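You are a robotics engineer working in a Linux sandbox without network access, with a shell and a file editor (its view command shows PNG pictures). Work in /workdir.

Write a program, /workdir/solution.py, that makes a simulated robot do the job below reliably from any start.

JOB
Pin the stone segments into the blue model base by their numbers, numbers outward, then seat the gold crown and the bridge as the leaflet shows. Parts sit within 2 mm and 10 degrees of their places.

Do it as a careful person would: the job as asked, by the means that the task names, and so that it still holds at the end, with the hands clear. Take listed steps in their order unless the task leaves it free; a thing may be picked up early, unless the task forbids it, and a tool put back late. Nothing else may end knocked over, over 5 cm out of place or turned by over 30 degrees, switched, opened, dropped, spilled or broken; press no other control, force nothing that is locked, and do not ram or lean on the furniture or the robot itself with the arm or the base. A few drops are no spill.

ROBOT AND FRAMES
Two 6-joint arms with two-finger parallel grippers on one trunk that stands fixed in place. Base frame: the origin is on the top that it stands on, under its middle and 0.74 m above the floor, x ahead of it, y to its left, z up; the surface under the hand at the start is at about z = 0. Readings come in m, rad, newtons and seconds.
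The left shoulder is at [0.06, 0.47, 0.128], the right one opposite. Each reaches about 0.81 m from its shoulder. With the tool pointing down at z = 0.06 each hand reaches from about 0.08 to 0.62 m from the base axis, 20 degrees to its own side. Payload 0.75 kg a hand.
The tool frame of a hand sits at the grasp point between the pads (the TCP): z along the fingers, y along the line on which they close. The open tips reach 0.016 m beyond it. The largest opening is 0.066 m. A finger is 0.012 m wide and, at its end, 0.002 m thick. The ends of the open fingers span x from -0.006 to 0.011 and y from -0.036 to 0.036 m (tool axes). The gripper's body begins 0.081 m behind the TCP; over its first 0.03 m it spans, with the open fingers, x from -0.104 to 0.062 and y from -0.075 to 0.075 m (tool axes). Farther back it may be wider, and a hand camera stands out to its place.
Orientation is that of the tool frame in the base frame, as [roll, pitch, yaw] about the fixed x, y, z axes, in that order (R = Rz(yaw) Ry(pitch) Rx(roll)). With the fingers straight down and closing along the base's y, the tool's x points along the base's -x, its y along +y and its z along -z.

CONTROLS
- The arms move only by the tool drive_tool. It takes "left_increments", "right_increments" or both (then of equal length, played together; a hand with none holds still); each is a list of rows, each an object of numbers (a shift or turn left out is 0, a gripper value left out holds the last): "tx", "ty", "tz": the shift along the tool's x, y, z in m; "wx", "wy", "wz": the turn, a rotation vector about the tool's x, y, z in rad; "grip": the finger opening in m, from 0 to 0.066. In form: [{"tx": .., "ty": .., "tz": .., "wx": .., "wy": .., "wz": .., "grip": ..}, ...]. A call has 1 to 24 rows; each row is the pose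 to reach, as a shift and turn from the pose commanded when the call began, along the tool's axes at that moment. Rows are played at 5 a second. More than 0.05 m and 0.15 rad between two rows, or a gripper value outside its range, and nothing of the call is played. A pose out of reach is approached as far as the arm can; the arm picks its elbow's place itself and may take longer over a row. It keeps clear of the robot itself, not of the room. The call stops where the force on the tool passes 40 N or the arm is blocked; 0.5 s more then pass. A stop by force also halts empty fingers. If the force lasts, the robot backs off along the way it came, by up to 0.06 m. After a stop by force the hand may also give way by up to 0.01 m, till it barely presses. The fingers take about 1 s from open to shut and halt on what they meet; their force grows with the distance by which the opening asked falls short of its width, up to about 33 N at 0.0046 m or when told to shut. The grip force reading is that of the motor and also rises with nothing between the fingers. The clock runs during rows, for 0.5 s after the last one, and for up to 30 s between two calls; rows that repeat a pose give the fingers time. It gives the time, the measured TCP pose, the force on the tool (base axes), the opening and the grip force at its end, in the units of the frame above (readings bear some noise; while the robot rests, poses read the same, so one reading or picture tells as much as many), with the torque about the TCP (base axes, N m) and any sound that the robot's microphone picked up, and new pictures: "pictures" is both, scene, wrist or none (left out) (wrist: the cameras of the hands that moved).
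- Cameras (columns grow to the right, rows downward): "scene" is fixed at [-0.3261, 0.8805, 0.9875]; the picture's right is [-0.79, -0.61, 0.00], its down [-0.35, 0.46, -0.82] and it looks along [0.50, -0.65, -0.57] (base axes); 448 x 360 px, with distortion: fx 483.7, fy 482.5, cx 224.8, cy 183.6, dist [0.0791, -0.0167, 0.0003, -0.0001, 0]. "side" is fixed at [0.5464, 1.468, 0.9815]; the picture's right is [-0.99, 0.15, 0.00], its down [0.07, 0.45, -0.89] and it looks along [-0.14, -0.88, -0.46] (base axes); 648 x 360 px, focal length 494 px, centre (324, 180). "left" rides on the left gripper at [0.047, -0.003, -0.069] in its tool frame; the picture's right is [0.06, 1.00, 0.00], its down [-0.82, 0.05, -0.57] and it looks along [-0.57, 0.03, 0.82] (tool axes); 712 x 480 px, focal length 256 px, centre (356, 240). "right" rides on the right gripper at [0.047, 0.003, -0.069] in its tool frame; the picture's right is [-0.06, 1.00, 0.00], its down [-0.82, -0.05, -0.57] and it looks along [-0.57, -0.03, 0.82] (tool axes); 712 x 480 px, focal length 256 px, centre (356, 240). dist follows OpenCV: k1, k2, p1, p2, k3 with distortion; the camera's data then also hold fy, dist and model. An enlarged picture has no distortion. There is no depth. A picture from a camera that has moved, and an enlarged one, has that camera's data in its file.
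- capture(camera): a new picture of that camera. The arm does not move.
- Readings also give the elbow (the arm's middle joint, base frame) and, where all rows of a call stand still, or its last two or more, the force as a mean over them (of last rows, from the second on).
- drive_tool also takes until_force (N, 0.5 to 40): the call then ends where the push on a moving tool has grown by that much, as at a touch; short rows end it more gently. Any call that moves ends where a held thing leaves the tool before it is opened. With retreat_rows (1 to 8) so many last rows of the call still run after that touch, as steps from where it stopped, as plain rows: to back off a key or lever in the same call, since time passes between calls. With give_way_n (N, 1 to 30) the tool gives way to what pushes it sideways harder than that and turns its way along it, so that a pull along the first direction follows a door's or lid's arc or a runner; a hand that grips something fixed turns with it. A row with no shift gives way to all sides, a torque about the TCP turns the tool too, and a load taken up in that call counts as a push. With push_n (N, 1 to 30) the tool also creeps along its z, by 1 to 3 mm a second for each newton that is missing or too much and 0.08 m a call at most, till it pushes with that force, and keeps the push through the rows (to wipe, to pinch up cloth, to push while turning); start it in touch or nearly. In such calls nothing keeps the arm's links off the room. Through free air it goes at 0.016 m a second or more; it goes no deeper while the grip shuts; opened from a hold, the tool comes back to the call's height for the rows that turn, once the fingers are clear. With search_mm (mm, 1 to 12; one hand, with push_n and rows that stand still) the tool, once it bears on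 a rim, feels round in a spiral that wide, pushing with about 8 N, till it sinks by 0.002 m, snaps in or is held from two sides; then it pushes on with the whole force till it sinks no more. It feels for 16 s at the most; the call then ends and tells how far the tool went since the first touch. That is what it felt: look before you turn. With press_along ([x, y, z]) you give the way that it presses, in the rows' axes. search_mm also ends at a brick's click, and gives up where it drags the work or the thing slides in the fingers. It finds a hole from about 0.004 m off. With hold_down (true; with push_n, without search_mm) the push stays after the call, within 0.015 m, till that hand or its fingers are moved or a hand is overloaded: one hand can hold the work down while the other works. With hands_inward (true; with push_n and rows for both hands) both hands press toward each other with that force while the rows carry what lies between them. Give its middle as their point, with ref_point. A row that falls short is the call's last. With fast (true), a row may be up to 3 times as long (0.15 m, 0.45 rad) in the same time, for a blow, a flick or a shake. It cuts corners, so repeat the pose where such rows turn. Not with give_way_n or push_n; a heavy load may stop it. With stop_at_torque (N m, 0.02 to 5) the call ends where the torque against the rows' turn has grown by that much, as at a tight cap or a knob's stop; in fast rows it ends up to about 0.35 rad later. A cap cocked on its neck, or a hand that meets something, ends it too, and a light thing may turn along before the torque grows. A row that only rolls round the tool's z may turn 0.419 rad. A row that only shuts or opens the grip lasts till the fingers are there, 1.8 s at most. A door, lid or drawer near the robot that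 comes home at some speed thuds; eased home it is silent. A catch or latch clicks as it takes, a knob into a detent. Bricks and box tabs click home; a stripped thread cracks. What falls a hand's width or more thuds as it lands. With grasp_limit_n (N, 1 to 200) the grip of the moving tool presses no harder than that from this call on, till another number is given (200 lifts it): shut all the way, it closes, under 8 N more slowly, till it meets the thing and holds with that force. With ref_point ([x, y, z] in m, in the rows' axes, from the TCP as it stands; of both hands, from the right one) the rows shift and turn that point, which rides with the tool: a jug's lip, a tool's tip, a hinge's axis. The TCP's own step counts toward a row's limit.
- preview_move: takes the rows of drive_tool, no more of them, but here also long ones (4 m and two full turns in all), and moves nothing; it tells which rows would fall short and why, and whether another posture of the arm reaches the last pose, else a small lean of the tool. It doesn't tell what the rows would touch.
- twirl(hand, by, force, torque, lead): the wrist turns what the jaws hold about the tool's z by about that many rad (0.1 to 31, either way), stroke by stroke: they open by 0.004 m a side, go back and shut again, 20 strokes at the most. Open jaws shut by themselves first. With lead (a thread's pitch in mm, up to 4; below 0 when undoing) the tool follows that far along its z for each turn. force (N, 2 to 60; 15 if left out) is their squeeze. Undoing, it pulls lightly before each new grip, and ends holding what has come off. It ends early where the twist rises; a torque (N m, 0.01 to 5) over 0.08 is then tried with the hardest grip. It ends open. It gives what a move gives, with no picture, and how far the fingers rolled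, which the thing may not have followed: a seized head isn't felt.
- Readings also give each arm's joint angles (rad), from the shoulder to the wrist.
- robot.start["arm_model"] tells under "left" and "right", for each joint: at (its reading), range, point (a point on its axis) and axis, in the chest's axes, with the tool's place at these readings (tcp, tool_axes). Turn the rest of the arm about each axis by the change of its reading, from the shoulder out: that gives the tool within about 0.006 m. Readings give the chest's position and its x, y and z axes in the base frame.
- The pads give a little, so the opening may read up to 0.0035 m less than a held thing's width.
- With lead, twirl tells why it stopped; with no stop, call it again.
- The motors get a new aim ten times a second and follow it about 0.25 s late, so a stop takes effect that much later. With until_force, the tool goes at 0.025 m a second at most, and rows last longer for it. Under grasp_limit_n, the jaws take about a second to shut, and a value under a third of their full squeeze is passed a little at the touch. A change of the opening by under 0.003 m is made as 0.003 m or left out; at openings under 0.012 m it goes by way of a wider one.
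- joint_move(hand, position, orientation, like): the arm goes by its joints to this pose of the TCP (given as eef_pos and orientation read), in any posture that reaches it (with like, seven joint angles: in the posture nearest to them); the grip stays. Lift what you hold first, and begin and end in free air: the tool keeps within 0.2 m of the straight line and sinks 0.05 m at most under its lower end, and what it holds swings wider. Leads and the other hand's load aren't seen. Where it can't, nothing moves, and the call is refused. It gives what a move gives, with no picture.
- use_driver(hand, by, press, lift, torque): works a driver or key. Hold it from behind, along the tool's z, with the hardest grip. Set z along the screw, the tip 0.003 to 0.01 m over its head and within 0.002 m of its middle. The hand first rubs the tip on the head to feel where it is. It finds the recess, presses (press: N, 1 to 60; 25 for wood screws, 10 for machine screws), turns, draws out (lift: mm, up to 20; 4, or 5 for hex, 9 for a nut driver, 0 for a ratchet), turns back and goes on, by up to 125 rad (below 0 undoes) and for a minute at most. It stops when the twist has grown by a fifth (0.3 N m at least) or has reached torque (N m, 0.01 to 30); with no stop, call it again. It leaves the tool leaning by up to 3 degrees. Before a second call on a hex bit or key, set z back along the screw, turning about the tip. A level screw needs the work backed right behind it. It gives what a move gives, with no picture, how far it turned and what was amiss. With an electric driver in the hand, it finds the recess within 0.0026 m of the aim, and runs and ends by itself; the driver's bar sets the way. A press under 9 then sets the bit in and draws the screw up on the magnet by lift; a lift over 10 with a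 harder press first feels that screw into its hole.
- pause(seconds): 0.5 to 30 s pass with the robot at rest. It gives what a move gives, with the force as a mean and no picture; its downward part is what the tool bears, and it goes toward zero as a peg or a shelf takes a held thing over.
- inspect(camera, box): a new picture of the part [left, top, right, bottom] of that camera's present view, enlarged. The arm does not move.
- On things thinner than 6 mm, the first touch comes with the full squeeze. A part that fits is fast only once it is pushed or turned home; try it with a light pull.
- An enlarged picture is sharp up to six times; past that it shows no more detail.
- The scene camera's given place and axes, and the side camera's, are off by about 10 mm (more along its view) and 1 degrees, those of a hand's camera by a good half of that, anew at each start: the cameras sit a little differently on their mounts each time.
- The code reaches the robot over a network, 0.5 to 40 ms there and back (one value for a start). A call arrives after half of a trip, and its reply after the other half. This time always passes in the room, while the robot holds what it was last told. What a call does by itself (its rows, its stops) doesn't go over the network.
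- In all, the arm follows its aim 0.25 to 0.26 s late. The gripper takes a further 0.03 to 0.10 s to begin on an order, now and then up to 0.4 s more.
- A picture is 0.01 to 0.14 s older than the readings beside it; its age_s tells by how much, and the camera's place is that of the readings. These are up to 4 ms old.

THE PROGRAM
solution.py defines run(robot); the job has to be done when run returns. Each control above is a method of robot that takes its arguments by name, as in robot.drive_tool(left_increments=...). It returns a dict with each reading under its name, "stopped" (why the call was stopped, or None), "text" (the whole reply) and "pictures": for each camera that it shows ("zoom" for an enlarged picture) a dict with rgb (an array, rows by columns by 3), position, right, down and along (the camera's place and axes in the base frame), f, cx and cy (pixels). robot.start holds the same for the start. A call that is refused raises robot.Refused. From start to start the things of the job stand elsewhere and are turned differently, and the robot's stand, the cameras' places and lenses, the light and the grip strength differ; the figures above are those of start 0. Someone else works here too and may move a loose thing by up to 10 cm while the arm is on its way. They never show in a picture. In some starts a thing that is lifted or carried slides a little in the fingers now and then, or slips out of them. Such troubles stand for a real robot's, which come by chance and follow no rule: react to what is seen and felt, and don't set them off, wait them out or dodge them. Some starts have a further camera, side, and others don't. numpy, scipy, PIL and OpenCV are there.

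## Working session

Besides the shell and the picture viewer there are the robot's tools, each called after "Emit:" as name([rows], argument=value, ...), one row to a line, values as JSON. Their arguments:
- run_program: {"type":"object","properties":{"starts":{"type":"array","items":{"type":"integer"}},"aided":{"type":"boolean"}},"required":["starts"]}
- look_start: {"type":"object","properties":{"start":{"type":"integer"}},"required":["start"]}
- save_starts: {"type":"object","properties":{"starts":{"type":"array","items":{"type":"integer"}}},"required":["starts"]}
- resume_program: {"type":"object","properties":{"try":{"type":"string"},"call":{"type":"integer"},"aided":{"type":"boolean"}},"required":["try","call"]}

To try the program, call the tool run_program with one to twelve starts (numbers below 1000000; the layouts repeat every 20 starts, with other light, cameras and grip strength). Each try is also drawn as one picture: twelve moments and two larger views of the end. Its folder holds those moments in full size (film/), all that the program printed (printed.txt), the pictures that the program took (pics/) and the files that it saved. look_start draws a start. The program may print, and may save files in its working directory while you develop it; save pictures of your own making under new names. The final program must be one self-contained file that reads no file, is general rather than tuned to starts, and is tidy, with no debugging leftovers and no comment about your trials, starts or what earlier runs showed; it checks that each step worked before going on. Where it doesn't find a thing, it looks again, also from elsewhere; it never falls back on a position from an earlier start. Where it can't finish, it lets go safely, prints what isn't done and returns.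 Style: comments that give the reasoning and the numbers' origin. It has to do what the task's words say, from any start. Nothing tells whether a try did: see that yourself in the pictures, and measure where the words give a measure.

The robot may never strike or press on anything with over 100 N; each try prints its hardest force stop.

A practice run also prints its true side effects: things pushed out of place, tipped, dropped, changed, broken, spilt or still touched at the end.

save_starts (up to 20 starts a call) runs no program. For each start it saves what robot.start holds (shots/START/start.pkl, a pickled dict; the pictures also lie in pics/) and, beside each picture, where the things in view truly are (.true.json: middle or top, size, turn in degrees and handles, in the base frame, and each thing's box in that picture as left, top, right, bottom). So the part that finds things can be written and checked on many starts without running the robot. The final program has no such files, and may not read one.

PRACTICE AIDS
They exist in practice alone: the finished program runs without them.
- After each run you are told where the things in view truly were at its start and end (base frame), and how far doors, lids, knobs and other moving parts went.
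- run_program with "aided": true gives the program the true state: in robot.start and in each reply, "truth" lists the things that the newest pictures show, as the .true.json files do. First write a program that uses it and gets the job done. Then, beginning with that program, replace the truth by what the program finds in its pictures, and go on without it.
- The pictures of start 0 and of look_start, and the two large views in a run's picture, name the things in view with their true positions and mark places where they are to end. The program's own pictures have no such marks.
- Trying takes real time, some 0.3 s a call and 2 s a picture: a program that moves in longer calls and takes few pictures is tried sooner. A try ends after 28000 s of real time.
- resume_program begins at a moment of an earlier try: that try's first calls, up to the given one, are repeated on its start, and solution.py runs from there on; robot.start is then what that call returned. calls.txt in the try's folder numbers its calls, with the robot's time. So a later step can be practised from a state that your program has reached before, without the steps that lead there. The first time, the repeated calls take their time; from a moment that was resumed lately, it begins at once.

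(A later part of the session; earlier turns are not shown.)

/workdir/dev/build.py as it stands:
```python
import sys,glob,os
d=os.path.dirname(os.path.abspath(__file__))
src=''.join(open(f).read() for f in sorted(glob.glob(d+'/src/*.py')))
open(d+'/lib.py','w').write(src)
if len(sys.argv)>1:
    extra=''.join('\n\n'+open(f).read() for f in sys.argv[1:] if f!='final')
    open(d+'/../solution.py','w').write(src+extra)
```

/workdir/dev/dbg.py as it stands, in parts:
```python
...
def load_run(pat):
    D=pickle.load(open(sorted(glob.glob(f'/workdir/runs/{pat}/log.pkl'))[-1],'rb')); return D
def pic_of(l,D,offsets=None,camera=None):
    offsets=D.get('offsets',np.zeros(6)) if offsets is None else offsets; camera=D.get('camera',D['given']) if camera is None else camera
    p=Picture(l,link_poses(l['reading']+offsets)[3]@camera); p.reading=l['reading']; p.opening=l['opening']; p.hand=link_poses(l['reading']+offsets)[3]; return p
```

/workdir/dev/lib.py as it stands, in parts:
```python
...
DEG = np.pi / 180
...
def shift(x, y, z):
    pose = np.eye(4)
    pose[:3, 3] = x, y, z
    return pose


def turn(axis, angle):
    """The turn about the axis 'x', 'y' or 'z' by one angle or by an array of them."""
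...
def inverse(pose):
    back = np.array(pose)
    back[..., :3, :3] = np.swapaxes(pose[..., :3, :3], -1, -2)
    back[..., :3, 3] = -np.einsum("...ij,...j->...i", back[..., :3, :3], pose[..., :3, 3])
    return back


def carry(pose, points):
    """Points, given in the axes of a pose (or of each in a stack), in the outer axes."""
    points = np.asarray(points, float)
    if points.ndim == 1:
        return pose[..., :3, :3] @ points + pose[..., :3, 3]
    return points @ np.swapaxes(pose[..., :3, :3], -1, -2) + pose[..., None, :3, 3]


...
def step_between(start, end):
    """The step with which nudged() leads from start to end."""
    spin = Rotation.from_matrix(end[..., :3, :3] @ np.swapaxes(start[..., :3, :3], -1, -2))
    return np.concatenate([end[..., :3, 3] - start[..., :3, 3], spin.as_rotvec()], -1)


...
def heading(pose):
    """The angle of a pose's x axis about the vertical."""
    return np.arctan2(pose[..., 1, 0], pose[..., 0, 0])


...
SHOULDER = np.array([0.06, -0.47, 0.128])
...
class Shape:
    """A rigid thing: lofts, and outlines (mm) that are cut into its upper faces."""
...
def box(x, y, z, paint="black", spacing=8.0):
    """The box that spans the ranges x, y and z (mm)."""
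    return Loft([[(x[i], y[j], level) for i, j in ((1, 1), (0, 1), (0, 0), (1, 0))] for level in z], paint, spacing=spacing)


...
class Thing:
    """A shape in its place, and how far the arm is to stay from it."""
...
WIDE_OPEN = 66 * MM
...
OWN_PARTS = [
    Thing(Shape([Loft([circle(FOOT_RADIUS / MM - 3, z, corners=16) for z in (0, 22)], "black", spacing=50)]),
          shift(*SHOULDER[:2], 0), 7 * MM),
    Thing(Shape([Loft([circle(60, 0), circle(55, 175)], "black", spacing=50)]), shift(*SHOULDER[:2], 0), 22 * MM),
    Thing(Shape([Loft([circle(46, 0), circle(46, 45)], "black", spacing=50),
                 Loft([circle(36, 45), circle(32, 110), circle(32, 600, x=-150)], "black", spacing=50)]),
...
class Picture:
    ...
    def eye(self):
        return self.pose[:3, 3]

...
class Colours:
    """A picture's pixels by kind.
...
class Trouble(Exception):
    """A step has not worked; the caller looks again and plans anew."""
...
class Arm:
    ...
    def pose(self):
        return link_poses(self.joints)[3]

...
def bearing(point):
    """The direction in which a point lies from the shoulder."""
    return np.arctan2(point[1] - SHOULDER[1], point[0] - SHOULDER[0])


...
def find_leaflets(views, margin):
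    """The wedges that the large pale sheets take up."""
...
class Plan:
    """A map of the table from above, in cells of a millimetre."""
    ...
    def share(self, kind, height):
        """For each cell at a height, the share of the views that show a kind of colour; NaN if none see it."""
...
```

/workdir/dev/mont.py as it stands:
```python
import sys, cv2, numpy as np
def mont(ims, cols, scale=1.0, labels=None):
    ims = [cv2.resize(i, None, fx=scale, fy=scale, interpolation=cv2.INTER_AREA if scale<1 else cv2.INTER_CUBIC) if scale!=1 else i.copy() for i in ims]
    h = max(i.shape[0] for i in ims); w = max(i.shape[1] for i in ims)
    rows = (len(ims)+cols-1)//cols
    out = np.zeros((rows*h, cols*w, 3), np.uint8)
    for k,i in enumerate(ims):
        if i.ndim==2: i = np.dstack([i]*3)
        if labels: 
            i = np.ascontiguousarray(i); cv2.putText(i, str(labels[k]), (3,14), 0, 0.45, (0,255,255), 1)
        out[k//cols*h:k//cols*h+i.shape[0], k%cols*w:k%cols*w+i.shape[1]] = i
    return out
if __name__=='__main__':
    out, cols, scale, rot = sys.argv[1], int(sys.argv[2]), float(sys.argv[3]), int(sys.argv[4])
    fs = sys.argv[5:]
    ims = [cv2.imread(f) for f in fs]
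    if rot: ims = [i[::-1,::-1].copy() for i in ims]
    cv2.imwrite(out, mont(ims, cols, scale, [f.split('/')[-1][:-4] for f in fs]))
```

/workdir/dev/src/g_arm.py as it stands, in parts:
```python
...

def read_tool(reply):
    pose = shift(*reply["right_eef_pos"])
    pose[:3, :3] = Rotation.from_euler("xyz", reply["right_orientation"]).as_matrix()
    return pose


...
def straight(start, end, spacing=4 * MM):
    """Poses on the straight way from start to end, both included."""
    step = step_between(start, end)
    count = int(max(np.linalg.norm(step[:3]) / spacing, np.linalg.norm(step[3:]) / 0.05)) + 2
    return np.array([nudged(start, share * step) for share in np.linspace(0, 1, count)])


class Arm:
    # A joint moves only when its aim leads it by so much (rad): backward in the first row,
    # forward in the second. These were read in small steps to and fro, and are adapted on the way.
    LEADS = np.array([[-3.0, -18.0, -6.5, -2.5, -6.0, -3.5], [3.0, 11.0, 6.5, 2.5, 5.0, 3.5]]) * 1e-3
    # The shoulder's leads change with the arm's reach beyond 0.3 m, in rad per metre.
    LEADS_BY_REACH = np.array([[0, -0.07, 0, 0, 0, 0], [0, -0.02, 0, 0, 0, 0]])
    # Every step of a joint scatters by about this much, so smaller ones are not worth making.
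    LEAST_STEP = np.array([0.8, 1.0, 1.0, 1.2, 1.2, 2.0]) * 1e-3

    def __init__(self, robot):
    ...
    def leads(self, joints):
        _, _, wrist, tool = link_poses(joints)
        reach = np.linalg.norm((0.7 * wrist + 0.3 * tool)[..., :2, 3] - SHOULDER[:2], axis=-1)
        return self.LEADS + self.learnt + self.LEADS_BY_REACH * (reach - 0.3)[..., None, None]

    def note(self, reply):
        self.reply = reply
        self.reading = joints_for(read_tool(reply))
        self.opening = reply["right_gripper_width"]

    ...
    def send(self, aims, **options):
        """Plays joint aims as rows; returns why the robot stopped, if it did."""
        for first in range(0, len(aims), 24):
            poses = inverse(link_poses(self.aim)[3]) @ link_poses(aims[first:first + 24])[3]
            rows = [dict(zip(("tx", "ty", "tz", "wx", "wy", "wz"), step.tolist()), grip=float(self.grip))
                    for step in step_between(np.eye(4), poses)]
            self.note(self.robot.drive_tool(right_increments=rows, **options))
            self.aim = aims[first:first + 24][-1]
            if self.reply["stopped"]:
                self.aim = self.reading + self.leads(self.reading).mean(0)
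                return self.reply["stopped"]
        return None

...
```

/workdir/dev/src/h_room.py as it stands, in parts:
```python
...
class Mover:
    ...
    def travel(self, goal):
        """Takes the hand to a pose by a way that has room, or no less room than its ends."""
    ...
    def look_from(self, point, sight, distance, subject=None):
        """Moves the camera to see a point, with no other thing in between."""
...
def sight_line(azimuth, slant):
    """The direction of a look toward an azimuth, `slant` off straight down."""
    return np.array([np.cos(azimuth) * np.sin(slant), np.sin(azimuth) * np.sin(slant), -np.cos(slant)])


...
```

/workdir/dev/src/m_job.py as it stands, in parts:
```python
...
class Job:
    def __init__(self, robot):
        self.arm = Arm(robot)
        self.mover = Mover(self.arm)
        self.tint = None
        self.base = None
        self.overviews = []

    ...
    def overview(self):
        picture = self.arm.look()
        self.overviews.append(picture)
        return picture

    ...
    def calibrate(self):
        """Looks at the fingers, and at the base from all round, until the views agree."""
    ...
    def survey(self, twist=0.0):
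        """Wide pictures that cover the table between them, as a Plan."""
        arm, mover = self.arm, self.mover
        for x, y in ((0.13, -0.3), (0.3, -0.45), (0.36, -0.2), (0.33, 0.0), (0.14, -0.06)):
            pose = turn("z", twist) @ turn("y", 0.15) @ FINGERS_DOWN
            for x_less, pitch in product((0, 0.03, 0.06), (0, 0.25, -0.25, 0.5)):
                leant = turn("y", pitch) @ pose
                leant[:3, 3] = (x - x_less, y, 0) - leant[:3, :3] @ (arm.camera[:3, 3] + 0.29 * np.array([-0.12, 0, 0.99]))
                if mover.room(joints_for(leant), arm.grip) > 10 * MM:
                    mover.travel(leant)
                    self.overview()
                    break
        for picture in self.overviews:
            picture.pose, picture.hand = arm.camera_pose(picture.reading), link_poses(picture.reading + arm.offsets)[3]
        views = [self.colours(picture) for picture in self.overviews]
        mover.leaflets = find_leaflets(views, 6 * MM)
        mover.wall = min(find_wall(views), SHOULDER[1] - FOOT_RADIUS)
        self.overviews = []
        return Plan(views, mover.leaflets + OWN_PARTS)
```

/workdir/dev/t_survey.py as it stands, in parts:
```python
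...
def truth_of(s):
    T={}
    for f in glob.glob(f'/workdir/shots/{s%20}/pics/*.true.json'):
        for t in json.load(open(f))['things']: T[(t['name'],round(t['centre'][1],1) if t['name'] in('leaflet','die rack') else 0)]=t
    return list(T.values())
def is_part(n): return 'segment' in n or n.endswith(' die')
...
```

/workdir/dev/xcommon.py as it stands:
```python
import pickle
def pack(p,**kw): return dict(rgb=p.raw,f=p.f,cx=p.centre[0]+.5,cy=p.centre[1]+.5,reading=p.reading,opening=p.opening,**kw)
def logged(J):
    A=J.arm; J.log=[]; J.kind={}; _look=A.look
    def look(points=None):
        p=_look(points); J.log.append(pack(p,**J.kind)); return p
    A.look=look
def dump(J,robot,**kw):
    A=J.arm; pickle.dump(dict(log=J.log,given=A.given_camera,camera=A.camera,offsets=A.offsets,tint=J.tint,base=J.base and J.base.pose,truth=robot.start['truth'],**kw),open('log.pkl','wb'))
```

View /workdir/start0/pics/000_right.png

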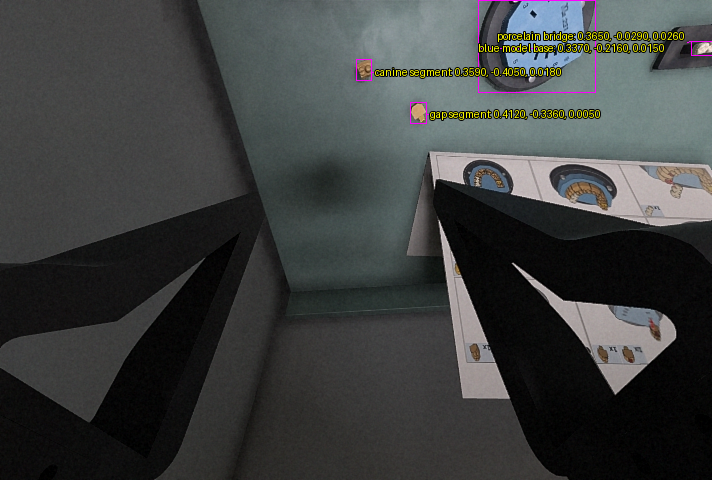

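```bash
cd /workdir/dev && python3 -c "
from t_survey import *
for t in truth_of(0): print(t)
" | cut -c1-420; cat ../runs/014_start18/printed.txt | tail -20; tail -5 ../runs/014_start18/calls.txt
```

```text
{'name': 'blue model base', 'centre': [0.337, -0.216, 0.015], 'size': [0.116, 0.116, 0.03], 'yaw': 28.0, 'tilt': 0, 'foot_top_z': [0.0, 0.03]}
{'name': 'molar segment', 'centre': [0.186, -0.31, 0.004], 'size': [0.009, 0.016, 0.034], 'yaw': 135.0, 'tilt': 90, 'foot_top_z': [-0.001, 0.009]}
{'name': 'crown die', 'centre': [0.149, -0.121, 0.005], 'size': [0.011, 0.016, 0.031], 'yaw': -75.0, 'tilt': 90, 'foot_top_z': [-0.001, 0.011]}
{'name': 'three-tooth segment', 'centre': [0.143, 0.006, 0.018], 'size': [0.025, 0.017, 0.036], 'yaw': -173.0, 'tilt': 1, 'foot_top_z': [0.0, 0.036]}
{'name': 'left incisor segment', 'centre': [0.226, -0.14, 0.018], 'size': [0.019, 0.017, 0.036], 'yaw': 178.0, 'tilt': 0, 'foot_top_z': [0.0, 0.036]}
{'name': 'right incisor segment', 'centre': [0.224, -0.262, 0.018], 'size': [0.02, 0.017, 0.036], 'yaw': -103.0, 'tilt': 0, 'foot_top_z': [0.0, 0.036]}
{'name': 'canine segment', 'centre': [0.359, -0.405, 0.018], 'size': [0.017, 0.016, 0.036], 'yaw': -76.0, 'tilt': 0, 'foot_top_z': [0.0, 0.036]}
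{'name': 'premolar die', 'centre': [0.282, 0.071, 0.003], 'size': [0.008, 0.016, 0.031], 'yaw': -34.0, 'tilt': 90, 'foot_top_z': [-0.001, 0.008]}
{'name': 'gap segment', 'centre': [0.412, -0.336, 0.005], 'size': [0.01, 0.016, 0.026], 'yaw': 123.0, 'tilt': 90, 'foot_top_z': [-0.001, 0.01]}
{'name': 'bridge die', 'centre': [0.226, 0.036, 0.005], 'size': [0.01, 0.016, 0.031], 'yaw': 141.0, 'tilt': 90, 'foot_top_z': [0.0, 0.01]}
{'name': 'porcelain bridge', 'centre': [0.365, -0.029, 0.026], 'size': [0.028, 0.011, 0.008], 'yaw': -91.0, 'tilt': 0, 'foot_top_z': [0.022, 0.03]}
{'name': 'incisal pin', 'centre': [0.44, 0.512, 0.049], 'size': [0.014, 0.014, 0.086], 'yaw': -90.0, 'tilt': 2, 'foot_top_z': [0.006, 0.092], 'box': [386, 143, 400, 171]}
{'name': 'green upper model', 'centre': [0.343, 0.505, 0.014], 'size': [0.062, 0.054, 0.028], 'yaw': -90.0, 'tilt': 0, 'foot_top_z': [0.0, 0.028], 'box': [367, 24, 425, 87]}
{'name': 'post rack', 'centre': [0.439, 0.56, 0.012], 'size': [0.14, 0.044, 0.024], 'yaw': -90.0, 'tilt': 0, 'foot_top_z': [0.0, 0.024], 'box': [369, 122, 481, 172]}
{'name': 'leaflet', 'centre': [0.608, 0.375, 0.133], 'size': [0.42, 0.193, 0.265], 'yaw': -90.0, 'tilt': 0, 'foot_top_z': [0.0, 0.265], 'box': [62, 164, 438, 433]}
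{'name': 'articulator frame', 'centre': [0.307, 0.375, 0.011], 'size': [0.122, 0.145, 0.021], 'yaw': -90.0, 'tilt': 0, 'foot_top_z': [0.0, 0.021], 'box': [226, 0, 336, 84]}
off [ 0.   -0.06  0.15 -2.73 -0.12 -0.67] cam [ 2.84 -0.09 -4.81  0.41 -0.18  0.19] mis [1.36 0.87 0.94 0.9  1.05 1.08] [ 312.   -203.43   30.  ]
Traceback (most recent call last):
  File "solution.py", line 1222, in run
    J.kind=dict(kind='survey'); P=J.survey()
                                  ~~~~~~~~^^
  File "solution.py", line 1193, in survey
    mover.travel(leant)
    ~~~~~~~~~~~~^^^^^^^
  File "solution.py", line 802, in travel
    raise Trouble(f"the arm did not arrive: {stopped}")
<run_path>.Trouble: the arm did not arrive: None
22 35.1 s drive_tool
23 35.1 s capture
24 37.7 s drive_tool
25 37.7 s capture
26 39.3 s drive_tool
```

```bash
cd /workdir/dev && python3 -c "
from t_survey import *
for s in range(20):
    T=truth_of(s)
    print(s,[(t['name'][:5],t['yaw'],t['centre'][:2]) for t in T if t['name'] in('leaflet','die rack','crown stand') and t['centre'][1]<0.2], sorted(set(t['name'] for t in T if t['centre'][1]<0.2 and not is_part(t['name'])))if s<1 else '')
"; cat > /tmp/w.py <<'E'
import sys; sys.path.insert(0,'/workdir/dev')
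from t_survey import *
for f in sorted(glob.glob('/workdir/runs/014*/log.pkl')):
    D=pickle.load(open(f,'rb')); s=int(f.split('start')[1].split('/')[0]); T=truth_of(s)
    C=[Colours(pic_of(l,D),D['tint']) for l in D['log'] if l['f']<260]
    b=[t for t in T if t['name']=='blue model base'][0]['centre']
    q0=bearing(b)-bearing(D['base'][:3,3])
    L=find_leaflets(C,.006); P=Plan(C,L+OWN_PARTS)
    sh=P.share('table',0)
    out=[]
    for x in range(200,600,10):
        col=sh[:250,x]
        ok=np.nan_to_num(col)>0.5
        run=np.convolve(ok,np.ones(12),'valid')>=12
        if run.any():
            i=np.argmax(run)
            if i>3 and np.isfinite(col[i-3]): out.append((x,i))
    out=np.array(out)
    sl=[(b[1]-a[1])/(b[0]-a[0]) for a in out for b in out if b[0]>a[0]+80]
    print(s,'q0 true %.2f'%(q0/DEG),'wall %.2f'%(-np.median(sl)/DEG),len(out),out[::4,1],'leaf %.2f'%(-heading(L[0].pose)/DEG))
E
python3 /tmp/w.py
```

```text
0 [] ['blue model base', 'porcelain bridge']
1 [('die r', -90.0, [0.269, -0.395])] 
2 [] 
3 [] 
4 [] 
5 [('die r', -90.0, [0.219, -0.395])] 
6 [('die r', -90.0, [0.269, -0.395])] 
7 [] 
8 [('die r', -90.0, [0.219, -0.035]), ('crown', -99.0, [0.37, -0.107])] 
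9 [] 
10 [] 
11 [] 
12 [] 
13 [('die r', -90.0, [0.269, -0.445])] 
14 [] 
15 [('die r', -90.0, [0.219, -0.395])] 
16 [] 
17 [] 
18 [('die r', -90.0, [0.269, -0.035]), ('crown', -72.0, [0.361, -0.015])] 
19 [('die r', -90.0, [0.269, -0.395])] 
10 q0 true -2.13 wall -1.19 30 [127 127 129 130 130 131 130 131] leaf -2.94
12 q0 true 0.89 wall 0.88 30 [119 118 117 118 117 116 116 114] leaf 2.12
13 q0 true 2.39 wall 1.15 27 [68 66 66 65 64 63 63] leaf -13.15
18 q0 true 0.91 wall 1.15 35 [119 118 116 116 115 115 114 112 112] leaf 2.43
19 q0 true 0.22 wall -0.00 38 [121 120 120 120 120 120 121 121 121 120] leaf 2.86
3 q0 true -0.98 wall -0.00 38 [121 120 120 122 121 122 121 120 119 122] leaf -5.36
```

```bash
cd /workdir/dev
python3 - <<'E'
import re
p='src/h_room.py'; s=open(p).read()
s=s.replace('''raise Trouble(f"the arm did not arrive: {stopped}")''','''raise Trouble(f"the arm did not arrive: {stopped or arm.reply['text'][:300]}")''')
open(p,'w').write(s)
p='src/m_job.py'; s=open(p).read()
s=s.replace('''for x, y in ((0.13, -0.3), (0.3, -0.45), (0.36, -0.2), (0.33, 0.0), (0.14, -0.06)):''','''for x, y in ((0.3, -0.45), (0.36, -0.2), (0.33, 0.0), (0.14, -0.06), (0.06, -0.22)):''')
s=s.replace('''                    mover.travel(leant)
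                    self.overview()
                    break
''','''                    try:
                        mover.travel(leant)
                    except Trouble as trouble:
                        print(trouble)
                        continue
                    self.overview()
                    break
''')
s=s.replace("return Plan(views, mover.leaflets + OWN_PARTS)","return Plan(views, mover.leaflets + OWN_PARTS + [self.base])")
open(p,'w').write(s)
E
cat >> xcommon.py <<'E'
def truthful(J):
    """Collects the aided truth from every reply."""
    A=J.arm; J.truth={}; R=A.robot
    def take(r):
        for t in r.get('truth') or []:
            J.truth[t['name'] if t['name'] not in('die rack','leaflet') else (t['name'],round(t['centre'][1]/0.15))]=t
        return r
    take(R.start)
    class Tap:
        start=R.start
        def __getattr__(s,n): return lambda **k: take(getattr(R,n)(**k))
    A.robot=Tap()
def true_frame(J):
    A=J.arm; b=J.truth['blue model base']['centre']; d=bearing(b)-bearing(J.base.pose[:3,3])
    A.offsets=A.offsets+[d,0,0,0,0,0]; J.base.pose=shift(*SHOULDER)@turn('z',d)@shift(*-SHOULDER)@J.base.pose; return d
def truth_box(t):
    s=np.array(t['size'])*1000; lo,hi=np.array(t['foot_top_z'])*1000
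    if t['tilt']>20: s[:2]=max(s)
    return Thing(Shape([box((-s[0]/2,s[0]/2),(-s[1]/2,s[1]/2),(0,hi))]),shift(*t['centre'][:2],0)@turn('z',t['yaw']*DEG))
def is_part(n): return isinstance(n,str) and ('segment' in n or n.endswith(' die'))
E
cat > x7.py <<'E'
def run(robot):
    np.set_printoptions(precision=2, suppress=True, linewidth=200)
    J=Job(robot); logged(J); truthful(J); A=J.arm; M=J.mover
    try:
        J.kind=dict(kind='cal'); J.calibrate(); d=true_frame(J)
        J.kind=dict(kind='survey'); P=J.survey()
        T={k:t for k,t in J.truth.items() if t['centre'][1]<0.16 and t['name']!='leaflet'}
        things={k:truth_box(t) for k,t in T.items()}; M.things=list(things.values())
        for k,t in T.items():
            c=np.array(t['centre'])
            if is_part(k) or k in('gold crown','porcelain bridge'):
                r=0.021 if is_part(k) else 0.017; y=t['yaw']*DEG
                views=[(0,0.0)]+[(y+a,0.95) for a in (0.3,1.57,2.9,-1.57)]
            elif t['name'] in('die rack','crown stand'):
                r=0.05; views=[(0,0),(0.5,0.8),(2.5,0.8)]
            else: continue
            for az,sl in views:
                try: M.look_from(c,sight_line(az,sl),0.11 if r<0.03 else 0.17,things[k])
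                except Trouble as e: print(k,e); continue
                J.kind=dict(kind='close',name=t['name'],truth=t)
                A.look(c+r*np.vstack([np.eye(3),-np.eye(3)]) if r<0.03 else carry(things[k].pose,things[k].shape.corners)*1.0)
    finally: dump(J,robot,alltruth=J.truth)
E
python3 build.py xcommon.py x7.py
```

```text
(no output)
```

Emit:
run_program(starts=[18,2,14], aided=true)

```text
start 18: the program ran to its end; ended at 121 s after 52 calls; force stops 0; side effects: none; picture: runs/015_start18/film.png
truly, at the start (base frame, m): blue model base middle [0.31, -0.197, 0.015], turned -81.0 degrees; molar segment middle [0.208, -0.271, 0.004], turned -8.0 degrees; crown die middle [0.404, -0.492, 0.005], turned 171.0 degrees; three-tooth segment middle [0.22, 0.018, 0.018], turned -155.0 degrees; left incisor segment middle [0.169, -0.196, 0.018], turned 109.0 degrees; right incisor segment middle [0.415, -0.278, 0.018], turned -124.0 degrees; canine segment middle [0.408, -0.341, 0.018], turned 125.0 degrees; premolar die middle [0.216, -0.183, 0.003], turned -49.0 degrees; gap segment middle [0.194, -0.361, 0.005], turned -22.0 degrees; bridge die middle [0.231, 0.106, 0.008], turned 77.0 degrees; gold crown middle [0.352, 0.012, 0.026], turned -72.0 degrees; porcelain bridge middle [0.368, -0.035, 0.026], turned -72.0 degrees; die rack middle [0.269, -0.035, 0.009], turned -90.0 degrees; crown stand middle [0.361, -0.015, 0.013], turned -72.0 degrees; purple bite record middle [0.218, 0.15, 0.004], turned -96.0 degrees; upper arm middle [0.376, 0.16, 0.008], turned -90.0 degrees
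truly, at the end (base frame, m): blue model base middle [0.31, -0.197, 0.015], turned -81.0 degrees; molar segment middle [0.208, -0.271, 0.004], turned -8.0 degrees; crown die middle [0.404, -0.492, 0.005], turned 171.0 degrees; three-tooth segment middle [0.22, 0.018, 0.018], turned -155.0 degrees; left incisor segment middle [0.169, -0.196, 0.018], turned 109.0 degrees; right incisor segment middle [0.415, -0.278, 0.018], turned -124.0 degrees; canine segment middle [0.408, -0.341, 0.018], turned 125.0 degrees; premolar die middle [0.216, -0.183, 0.003], turned -49.0 degrees; gap segment middle [0.194, -0.361, 0.005], turned -22.0 degrees; bridge die middle [0.231, 0.106, 0.008], turned 77.0 degrees; gold crown middle [0.352, 0.012, 0.026], turned -72.0 degrees; porcelain bridge middle [0.368, -0.035, 0.026], turned -72.0 degrees; die rack middle [0.269, -0.395, 0.009], turned -90.0 degrees; die rack middle [0.269, -0.035, 0.009], turned -90.0 degrees; crown stand middle [0.361, -0.015, 0.013], turned -72.0 degrees; purple bite record middle [0.218, 0.15, 0.004], turned -96.0 degrees
 there is no place to look from
three-tooth segment there is no place to look from
three-tooth segment there is no place to look from
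three-tooth segment there is no place to look from
three-tooth segment there is no place to look from
left incisor segment there is no place to look from
left incisor segment there is no place to look from
left incisor segment there is no place to look from
left incisor segment there is no place to look from
left incisor segment there is no place to look from
right incisor segment there is no place to look from
right incisor segment there is no place to look from
right incisor segment there is no place to look from
right incisor segment there is no place to look from
right incisor segment there is no place to look from
canine segment there is no place to look from
canine segment there is no place to look from
canine segment there is no place to look from
canine segment there is no place to look from
canine segment there is no place to look from
premolar die there is no place to look from
premolar die there is no place to look from
premolar die there is no place to look from
premolar die there is no place to look from
premolar die there is no place to look from
gap segment there is no place to look from
gap segment there is no place to look from
gap segment there is no place to look from
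gap segment there is no place to look from
gap segment there is no place to look from
bridge die there is no place to look from
bridge die there is no place to look from
bridge die there is no place to look from
bridge die there is no place to look from
bridge die there is no place to look from
gold crown there is no place to look from
gold crown there is no place to look from
gold crown there is no place to look from
gold crown there is no place to look from
gold crown there is no place to look from
porcelain bridge there is no place to look from
porcelain bridge there is no place to look from
porcelain bridge there is no place to look from
porcelain bridge there is no place to look from
porcelain bridge there is no place to look from
('die rack', 0) there is no place to look from
('die rack', 0) there is no place to look from
('die rack', 0) there is no place to look from
crown stand there is no place to look from
crown stand there is no place to look from
crown stand there is no place to look from
('die rack', -3) there is no place to look from
('die rack', -3) there is no place to look from
('die rack', -3) there is no place to look from

start 2: the program ran to its end; ended at 384 s after 173 calls; force stops 0; side effects: none; picture: runs/015_start2/film.png
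truly, at the start (base frame, m): blue model base middle [0.317, -0.273, 0.015], turned -98.0 degrees; molar segment middle [0.197, -0.326, 0.004], turned 171.0 degrees; crown die middle [0.342, -0.399, 0.005], turned 41.0 degrees; three-tooth segment middle [0.292, -0.011, 0.011], turned -63.0 degrees; left incisor segment middle [0.205, -0.291, 0.018], turned -55.0 degrees; right incisor segment middle [0.138, -0.275, 0.018], turned -175.0 degrees; canine segment middle [0.39, -0.398, 0.018], turned -146.0 degrees; premolar die middle [0.085, -0.111, 0.003], turned 60.0 degrees; gap segment middle [0.081, -0.34, 0.005], turned 79.0 degrees; bridge die middle [0.224, -0.206, 0.005], turned 164.0 degrees; gold crown middle [0.338, -0.033, 0.026], turned -79.0 degrees; porcelain bridge middle [0.348, -0.081, 0.026], turned -79.0 degrees; incisal pin middle [0.44, 0.462, 0.049], turned -90.0 degrees; green upper model middle [0.343, 0.455, 0.014], turned -90.0 degrees; post rack middle [0.439, 0.51, 0.012], turned -90.0 degrees; white mounting plate middle [0.349, 0.55, 0.015], turned -90.0 degrees
truly, at the end (base frame, m): blue model base middle [0.317, -0.273, 0.015], turned -98.0 degrees; molar segment middle [0.197, -0.326, 0.004], turned 171.0 degrees; crown die middle [0.342, -0.399, 0.005], turned 41.0 degrees; three-tooth segment middle [0.292, -0.011, 0.011], turned -63.0 degrees; left incisor segment middle [0.205, -0.291, 0.018], turned -55.0 degrees; right incisor segment middle [0.138, -0.275, 0.018], turned -175.0 degrees; canine segment middle [0.39, -0.398, 0.018], turned -146.0 degrees; premolar die middle [0.085, -0.111, 0.003], turned 60.0 degrees; gap segment middle [0.081, -0.34, 0.005], turned 79.0 degrees; bridge die middle [0.224, -0.206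, 0.005], turned 164.0 degrees; gold crown middle [0.338, -0.033, 0.026], turned -79.0 degrees; porcelain bridge middle [0.348, -0.081, 0.026], turned -79.0 degrees; die rack middle [0.234, -0.048, 0.009], turned -96.0 degrees; crown stand middle [0.344, -0.06, 0.013], turned -79.0 degrees; incisal pin middle [0.44, 0.462, 0.049], turned -90.0 degrees; purple bite record middle [0.25, 0.09, 0.004], turned -90.0 degrees

start 14: the program ran to its end; ended at 273 s after 111 calls; force stops 0; side effects: none; picture: runs/015_start14/film.png
truly, at the start (base frame, m): blue model base middle [0.261, -0.221, 0.015], turned 170.0 degrees; molar segment middle [0.077, -0.239, 0.004], turned -35.0 degrees; three-tooth segment middle [0.127, -0.004, 0.018], turned -142.0 degrees; left incisor segment middle [0.371, -0.25, 0.018], turned -28.0 degrees; right incisor segment middle [0.22, -0.361, 0.008], turned -134.0 degrees; canine segment middle [0.188, -0.433, 0.018], turned 168.0 degrees; premolar die middle [0.42, -0.258, 0.003], turned 108.0 degrees; gap segment middle [0.203, -0.322, 0.005], turned -160.0 degrees; bridge die middle [0.297, 0.017, 0.005], turned 151.0 degrees; gold crown middle [0.382, -0.07, 0.026], turned -87.0 degrees; porcelain bridge middle [0.385, -0.119, 0.026], turned -87.0 degrees; incisal pin middle [0.39, 0.512, 0.049], turned -90.0 degrees; post rack middle [0.389, 0.56, 0.012], turned -90.0 degrees; green upper model middle [0.293, 0.505, 0.014], turned -90.0 degrees; leaflet middle [0.558, 0.375, 0.133], turned -90.0 degrees; articulator frame middle [0.257, 0.375, 0.011], turned -90.0 degrees
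truly, at the end (base frame, m): blue model base middle [0.261, -0.221, 0.015], turned 170.0 degrees; molar segment middle [0.077, -0.239, 0.004], turned -35.0 degrees; three-tooth segment middle [0.127, -0.004, 0.018], turned -142.0 degrees; left incisor segment middle [0.371, -0.25, 0.018], turned -28.0 degrees; right incisor segment middle [0.22, -0.361, 0.008], turned -134.0 degrees; canine segment middle [0.188, -0.433, 0.018], turned 168.0 degrees; gap segment middle [0.203, -0.322, 0.005], turned -160.0 degrees; bridge die middle [0.297, 0.017, 0.005], turned 151.0 degrees; gold crown middle [0.383, -0.069, 0.026], turned -87.0 degrees; crown stand middle [0.384, -0.098, 0.013], turned -87.0 degrees; incisal pin middle [0.39, 0.512, 0.049], turned -90.0 degrees; leaflet middle [0.584, -0.207, 0.133], turned -91.0 degrees; post rack middle [0.389, 0.56, 0.012], turned -90.0 degrees; die rack middle [0.219, -0.035, 0.009], turned -90.0 degrees; green upper model middle [0.293, 0.505, 0.014], turned -90.0 degrees; leaflet middle [0.558, 0.375, 0.133], turned -90.0 degrees
canine segment there is no place to look from
canine segment there is no place to look from
canine segment there is no place to look from
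premolar die there is no place to look from
premolar die there is no place to look from
premolar die there is no place to look from
premolar die there is no place to look from
premolar die there is no place to look from
gap segment there is no place to look from
gap segment there is no place to look from
gap segment there is no place to look from
gap segment there is no place to look from
gap segment there is no place to look from
bridge die there is no place to look from
bridge die there is no place to look from
bridge die there is no place to look from
bridge die there is no place to look from
bridge die there is no place to look from
gold crown there is no place to look from
gold crown there is no place to look from
gold crown there is no place to look from
gold crown there is no place to look from
gold crown there is no place to look from
porcelain bridge there is no place to look from
porcelain bridge there is no place to look from
porcelain bridge there is no place to look from
porcelain bridge there is no place to look from
porcelain bridge there is no place to look from
crown stand there is no place to look from
crown stand there is no place to look from
crown stand there is no place to look from
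('die rack', 0) there is no place to look from
('die rack', 0) there is no place to look from
('die rack', 0) there is no place to look from
('die rack', -3) there is no place to look from
('die rack', -3) there is no place to look from
('die rack', -3) there is no place to look from
crown die there is no place to look from
crown die there is no place to look from
crown die there is no place to look from
crown die there is no place to look from
crown die there is no place to look from
```

```bash
cd /workdir/dev && grep -v "no place" ../runs/015_start18/printed.txt | head -12 | cut -c1-700; echo; grep -v "no place" ../runs/015_start14/printed.txt | head | cut -c1-600; head -4 ../runs/015_start18/printed.txt | cut -c1-100; python3 - <<'E'
from dbg import *
for s in (18,14):
    D=load_run(f'015_start{s}')
    print([ (l.get('name','')[:6], np.round(l['reading'],2).tolist()) for l in D['log'][-3:]])
E
```

```text
the arm did not arrive: time_s: 36.9
left_eef_pos: [0.2926, 0.0092, 0.2174]
left_orientation: [3.122, -0.005, -3.14]
left_ft_force: [-1.5, 9.6, 0.1]
left_moment: [-1.26, -0.41, -0.03]
left_gripper_width: 0.066
left_grasp_force: 0.1
left_joint angles: [1.105, 0.679, 0.0, 0.578, -0.003, 1.906, 1.105]
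left_elbow: [0.166, 0.25
the arm did not arrive: time_s: 38.3
left_eef_pos: [0.285, 0.0053, 0.2172]
left_orientation: [3.126, -0.01, 3.117]

the arm did not arrive: time_s: 36.9
left_eef_pos: [0.2926, 0.0092, 0.2174]
left_orientation: [3.122, -0.005, -3.14]
left_ft_force: [-1.5, 9.6, 0.1]
[('', [0.61, -0.1, 2.11, 0.34, 0.97, 2.07]), ('', [0.03, -0.14, 1.8, 0.06, 1.63, 0.05]), ('', [0.6, 0.35, 1.16, 0.14, 1.76, 0.63])]
[('right ', [0.05, 0.11, 2.31, 0.54, 1.45, -2.27]), ('canine', [0.17, -0.23, 2.52, 0.03, 1.18, 0.05]), ('canine', [0.31, 0.06, 2.33, 0.01, 1.5, -2.6])]
```

View /workdir/runs/015_start14/film.png

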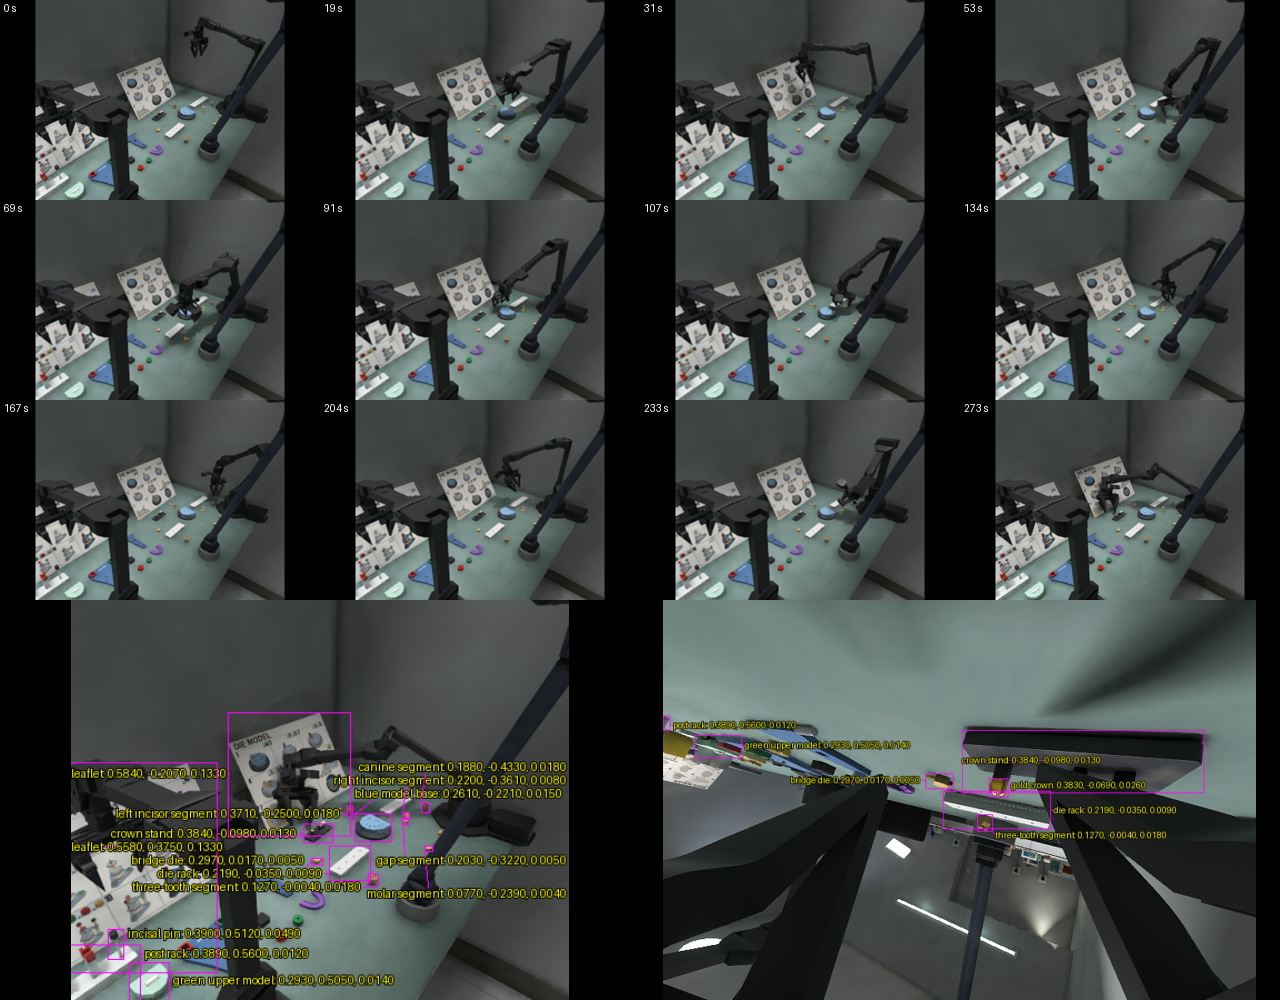

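```bash
cd /workdir/dev && python3 - <<'E'
from dbg import *
for s in range(20):
    r=pickle.load(open(f'/workdir/shots/{s}/start.pkl','rb'))
    print(s,np.round(r['left_eef_pos'],2),np.round(r['right_eef_pos'],2),np.round(r['right_orientation'],2),list(r['pictures']))
E
tail -32 ../runs/015_start14/calls.txt | tr '\n' ';'; sed -n 1,40p ../runs/015_start18/printed.txt | grep -c "did not"
```

```text
0 [0.4  0.47 0.29] [ 0.39 -0.43  0.3 ] [-3.14 -0.01 -3.14] ['scene', 'right', 'left', 'side']
1 [0.4  0.47 0.26] [ 0.32 -0.49  0.27] [-3.14 -0.01  3.14] ['scene', 'right', 'left', 'side']
2 [0.4  0.47 0.2 ] [ 0.31 -0.34  0.32] [-3.14 -0.   -3.14] ['scene', 'right', 'left', 'side']
3 [0.4  0.47 0.26] [ 0.38 -0.44  0.27] [-3.14 -0.01 -3.14] ['scene', 'right', 'left', 'side']
4 [0.4  0.47 0.26] [ 0.31 -0.39  0.26] [-3.14 -0.01  3.14] ['scene', 'right', 'left', 'side']
5 [0.4  0.47 0.26] [ 0.31 -0.46  0.27] [-3.14 -0.01 -3.14] ['scene', 'right', 'left', 'side']
6 [0.4  0.47 0.24] [ 0.27 -0.37  0.25] [-3.14 -0.   -3.14] ['scene', 'right', 'left', 'side']
7 [0.4  0.47 0.2 ] [ 0.26 -0.38  0.33] [-3.14 -0.   -3.14] ['scene', 'right', 'left', 'side']
8 [0.29 0.   0.22] [ 0.39 -0.42  0.26] [-3.14 -0.01  3.14] ['scene', 'right', 'left', 'side']
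9 [0.4  0.47 0.2 ] [ 0.25 -0.38  0.35] [-3.14 -0.   -3.14] ['scene', 'right', 'left', 'side']
10 [0.4  0.47 0.2 ] [ 0.29 -0.39  0.31] [-3.14 -0.    3.14] ['scene', 'right', 'left', 'side']
11 [0.4  0.47 0.2 ] [ 0.29 -0.3   0.34] [-3.13 -0.01 -3.14] ['scene', 'right', 'left', 'side']
12 [0.4  0.47 0.2 ] [ 0.31 -0.36  0.31] [-3.14 -0.    3.14] ['scene', 'right', 'left', 'side']
13 [0.4  0.47 0.25] [ 0.29 -0.37  0.25] [-3.14 -0.01 -3.14] ['scene', 'right', 'left', 'side']
14 [0.4  0.47 0.2 ] [ 0.34 -0.44  0.33] [-3.14 -0.01 -3.14] ['scene', 'right', 'left', 'side']
15 [0.4  0.47 0.27] [ 0.27 -0.39  0.28] [-3.14 -0.01 -3.14] ['scene', 'right', 'left', 'side']
16 [0.4  0.47 0.2 ] [ 0.3  -0.33  0.34] [-3.14 -0.01 -3.14] ['scene', 'right', 'left', 'side']
17 [0.4  0.47 0.2 ] [ 0.3  -0.43  0.31] [-3.14 -0.01 -3.14] ['scene', 'right', 'left', 'side']
18 [0.29 0.01 0.22] [ 0.37 -0.42  0.28] [ 3.14 -0.01 -3.14] ['scene', 'right', 'left', 'side']
19 [0.4  0.47 0.29] [ 0.31 -0.44  0.29] [-3.14 -0.   -3.14] ['scene', 'right', 'left', 'side']
80 162.1 s drive_tool;81 167.3 s drive_tool;82 168.3 s drive_tool;83 175.4 s drive_tool;84 177.6 s drive_tool;85 182.0 s drive_tool;86 186.6 s drive_tool;87 192.0 s drive_tool;88 197.4 s drive_tool;89 198.3 s drive_tool;90 203.7 s drive_tool;91 208.4 s drive_tool;92 211.0 s drive_tool;93 214.2 s drive_tool;94 219.4 s drive_tool;95 221.8 s drive_tool;96 224.1 s drive_tool;97 226.5 s drive_tool;98 228.8 s drive_tool;99 233.4 s drive_tool;100 238.9 s drive_tool;101 239.8 s drive_tool;102 242.2 s drive_tool;103 245.3 s drive_tool;104 246.9 s drive_tool;105 249.6 s drive_tool;106 254.7 s drive_tool;107 258.0 s drive_tool;108 262.0 s drive_tool;109 265.8 s drive_tool;110 268.9 s drive_tool;111 273.2 s drive_tool;5
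```

```bash
cd /workdir/dev
python3 - <<'E'
p='src/g_arm.py'; s=open(p).read()
s=s.replace('''            if self.reply["stopped"]:
                self.aim = self.reading + self.leads(self.reading).mean(0)
                return self.reply["stopped"]
''','''            # A row that falls short ends the call without a stop, far from the last aim.
            short = not (abs(self.aim - self.reading) < 0.07).all()
            if self.reply["stopped"] or short:
                print("DEV", np.round(self.aim, 2), np.round(self.reading, 2), [l for l in self.reply["text"].split("\\n") if not l.startswith(("left_", "right_", "chest", "time"))])
                self.aim = self.reading + self.leads(self.reading).mean(0)
                return self.reply["stopped"] or "a row fell short"
''')
s=s.replace('''def read_tool(reply):
    pose = shift(*reply["right_eef_pos"])
    pose[:3, :3] = Rotation.from_euler("xyz", reply["right_orientation"]).as_matrix()
    return pose
''','''def read_tool(reply, hand="right"):
    pose = shift(*reply[hand + "_eef_pos"])
    pose[:3, :3] = Rotation.from_euler("xyz", reply[hand + "_orientation"]).as_matrix()
    return pose


def as_rows(poses, grip):
    """Rows for drive_tool from poses in the axes of the pose commanded so far."""
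    return [dict(zip(("tx", "ty", "tz", "wx", "wy", "wz"), step.tolist()), grip=float(grip))
            for step in step_between(np.eye(4), poses)]
''')
s=s.replace('''            rows = [dict(zip(("tx", "ty", "tz", "wx", "wy", "wz"), step.tolist()), grip=float(self.grip))
                    for step in step_between(np.eye(4), poses)]
            self.note(self.robot.drive_tool(right_increments=rows, **options))
''','''            self.note(self.robot.drive_tool(right_increments=as_rows(poses, self.grip), **options))
''')
s=s.replace('''class Arm:
''','''def park_left_arm(robot):
    """Takes the idle left hand, level as it is, out of the right arm's half of the table."""
    here = read_tool(robot.start, "left")
    if here[1, 3] < 0.35:
        goal = shift(0.3 - here[0, 3], 0.4 - here[1, 3], 0.02) @ here
        robot.drive_tool(left_increments=as_rows(inverse(here) @ straight(here, goal, 0.035)[1:], WIDE_OPEN))


class Arm:
''')
open(p,'w').write(s)
p='src/h_room.py'; s=open(p).read()
s=s.replace("{stopped or arm.reply['text'][:300]}","{stopped}")
open(p,'w').write(s)
p='src/m_job.py'; s=open(p).read()
s=s.replace("        self.arm = Arm(robot)\n","        park_left_arm(robot)\n        self.arm = Arm(robot)\n")
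open(p,'w').write(s)
E
sed -i 's/except Trouble as e: print(k,e); continue/except Trouble as e: print("x",end=""); continue/' x7.py; python3 build.py xcommon.py x7.py
```

```text
(no output)
```

Emit:
run_program(starts=[18,14], aided=true)

```text
start 18: the program ran to its end; ended at 298 s after 142 calls; force stops 0; side effects: none; picture: runs/016_start18/film.png
truly, at the start (base frame, m): blue model base middle [0.31, -0.197, 0.015], turned -81.0 degrees; molar segment middle [0.208, -0.271, 0.004], turned -8.0 degrees; crown die middle [0.404, -0.492, 0.005], turned 171.0 degrees; three-tooth segment middle [0.22, 0.018, 0.018], turned -155.0 degrees; left incisor segment middle [0.169, -0.196, 0.018], turned 109.0 degrees; right incisor segment middle [0.415, -0.278, 0.018], turned -124.0 degrees; canine segment middle [0.408, -0.341, 0.018], turned 125.0 degrees; premolar die middle [0.216, -0.183, 0.003], turned -49.0 degrees; gap segment middle [0.194, -0.361, 0.005], turned -22.0 degrees; bridge die middle [0.231, 0.106, 0.008], turned 77.0 degrees; gold crown middle [0.352, 0.012, 0.026], turned -72.0 degrees; porcelain bridge middle [0.368, -0.035, 0.026], turned -72.0 degrees; die rack middle [0.269, -0.035, 0.009], turned -90.0 degrees; crown stand middle [0.361, -0.015, 0.013], turned -72.0 degrees; purple bite record middle [0.218, 0.15, 0.004], turned -96.0 degrees; upper arm middle [0.376, 0.16, 0.008], turned -90.0 degrees
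truly, at the end (base frame, m): blue model base middle [0.31, -0.197, 0.015], turned -81.0 degrees; molar segment middle [0.208, -0.271, 0.004], turned -8.0 degrees; crown die middle [0.404, -0.492, 0.005], turned 171.0 degrees; three-tooth segment middle [0.22, 0.018, 0.018], turned -155.0 degrees; left incisor segment middle [0.169, -0.196, 0.018], turned 109.0 degrees; right incisor segment middle [0.415, -0.278, 0.018], turned -124.0 degrees; canine segment middle [0.408, -0.341, 0.018], turned 125.0 degrees; premolar die middle [0.172, -0.093, 0.003], turned -69.0 degrees; gap segment middle [0.194, -0.361, 0.005], turned -22.0 degrees; bridge die middle [0.231, 0.106, 0.008], turned 77.0 degrees; gold crown middle [0.352, 0.012, 0.026], turned -72.0 degrees; porcelain bridge middle [0.368, -0.035, 0.026], turned -72.0 degrees; crown stand middle [0.361, -0.015, 0.013], turned -72.0 degrees; die rack middle [0.269, -0.035, 0.009], turned -90.0 degrees; upper arm middle [0.376, 0.16, 0.008], turned -90.0 degrees; purple bite record middle [0.218, 0.15, 0.004], turned -96.0 degrees
xxxxxxxxxxxxxxx

start 14: the program ran to its end; ended at 51 s after 34 calls; force stops 0; side effects: none; picture: runs/016_start14/film.png
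truly, at the start (base frame, m): blue model base middle [0.261, -0.221, 0.015], turned 170.0 degrees; molar segment middle [0.077, -0.239, 0.004], turned -35.0 degrees; three-tooth segment middle [0.127, -0.004, 0.018], turned -142.0 degrees; left incisor segment middle [0.371, -0.25, 0.018], turned -28.0 degrees; right incisor segment middle [0.22, -0.361, 0.008], turned -134.0 degrees; canine segment middle [0.188, -0.433, 0.018], turned 168.0 degrees; premolar die middle [0.42, -0.258, 0.003], turned 108.0 degrees; gap segment middle [0.203, -0.322, 0.005], turned -160.0 degrees; bridge die middle [0.297, 0.017, 0.005], turned 151.0 degrees; gold crown middle [0.382, -0.07, 0.026], turned -87.0 degrees; porcelain bridge middle [0.385, -0.119, 0.026], turned -87.0 degrees; incisal pin middle [0.39, 0.512, 0.049], turned -90.0 degrees; post rack middle [0.389, 0.56, 0.012], turned -90.0 degrees; green upper model middle [0.293, 0.505, 0.014], turned -90.0 degrees; leaflet middle [0.558, 0.375, 0.133], turned -90.0 degrees; articulator frame middle [0.257, 0.375, 0.011], turned -90.0 degrees
truly, at the end (base frame, m): blue model base middle [0.261, -0.221, 0.015], turned 170.0 degrees; molar segment middle [0.077, -0.239, 0.004], turned -35.0 degrees; three-tooth segment middle [0.127, -0.004, 0.018], turned -142.0 degrees; left incisor segment middle [0.371, -0.25, 0.018], turned -28.0 degrees; right incisor segment middle [0.22, -0.361, 0.008], turned -134.0 degrees; canine segment middle [0.188, -0.433, 0.018], turned 168.0 degrees; premolar die middle [0.42, -0.258, 0.003], turned 108.0 degrees; gap segment middle [0.203, -0.322, 0.005], turned -160.0 degrees; bridge die middle [0.297, 0.017, 0.005], turned 151.0 degrees; gold crown middle [0.382, -0.07,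 0.026], turned -87.0 degrees; incisal pin middle [0.39, 0.512, 0.049], turned -90.0 degrees; post rack middle [0.389, 0.56, 0.012], turned -90.0 degrees; green upper model middle [0.293, 0.505, 0.014], turned -90.0 degrees; leaflet middle [0.558, 0.375, 0.133], turned -90.0 degrees; articulator frame middle [0.257, 0.375, 0.011], turned -90.0 degrees; white mounting plate middle [0.299, 0.6, 0.015], turned -90.0 degrees
xxxxxxxxxxxxxxxxxxxxxxxxxxxxxxxxxxxxxxxxxxxxxxxxxxxxxxxxxxxxx
```

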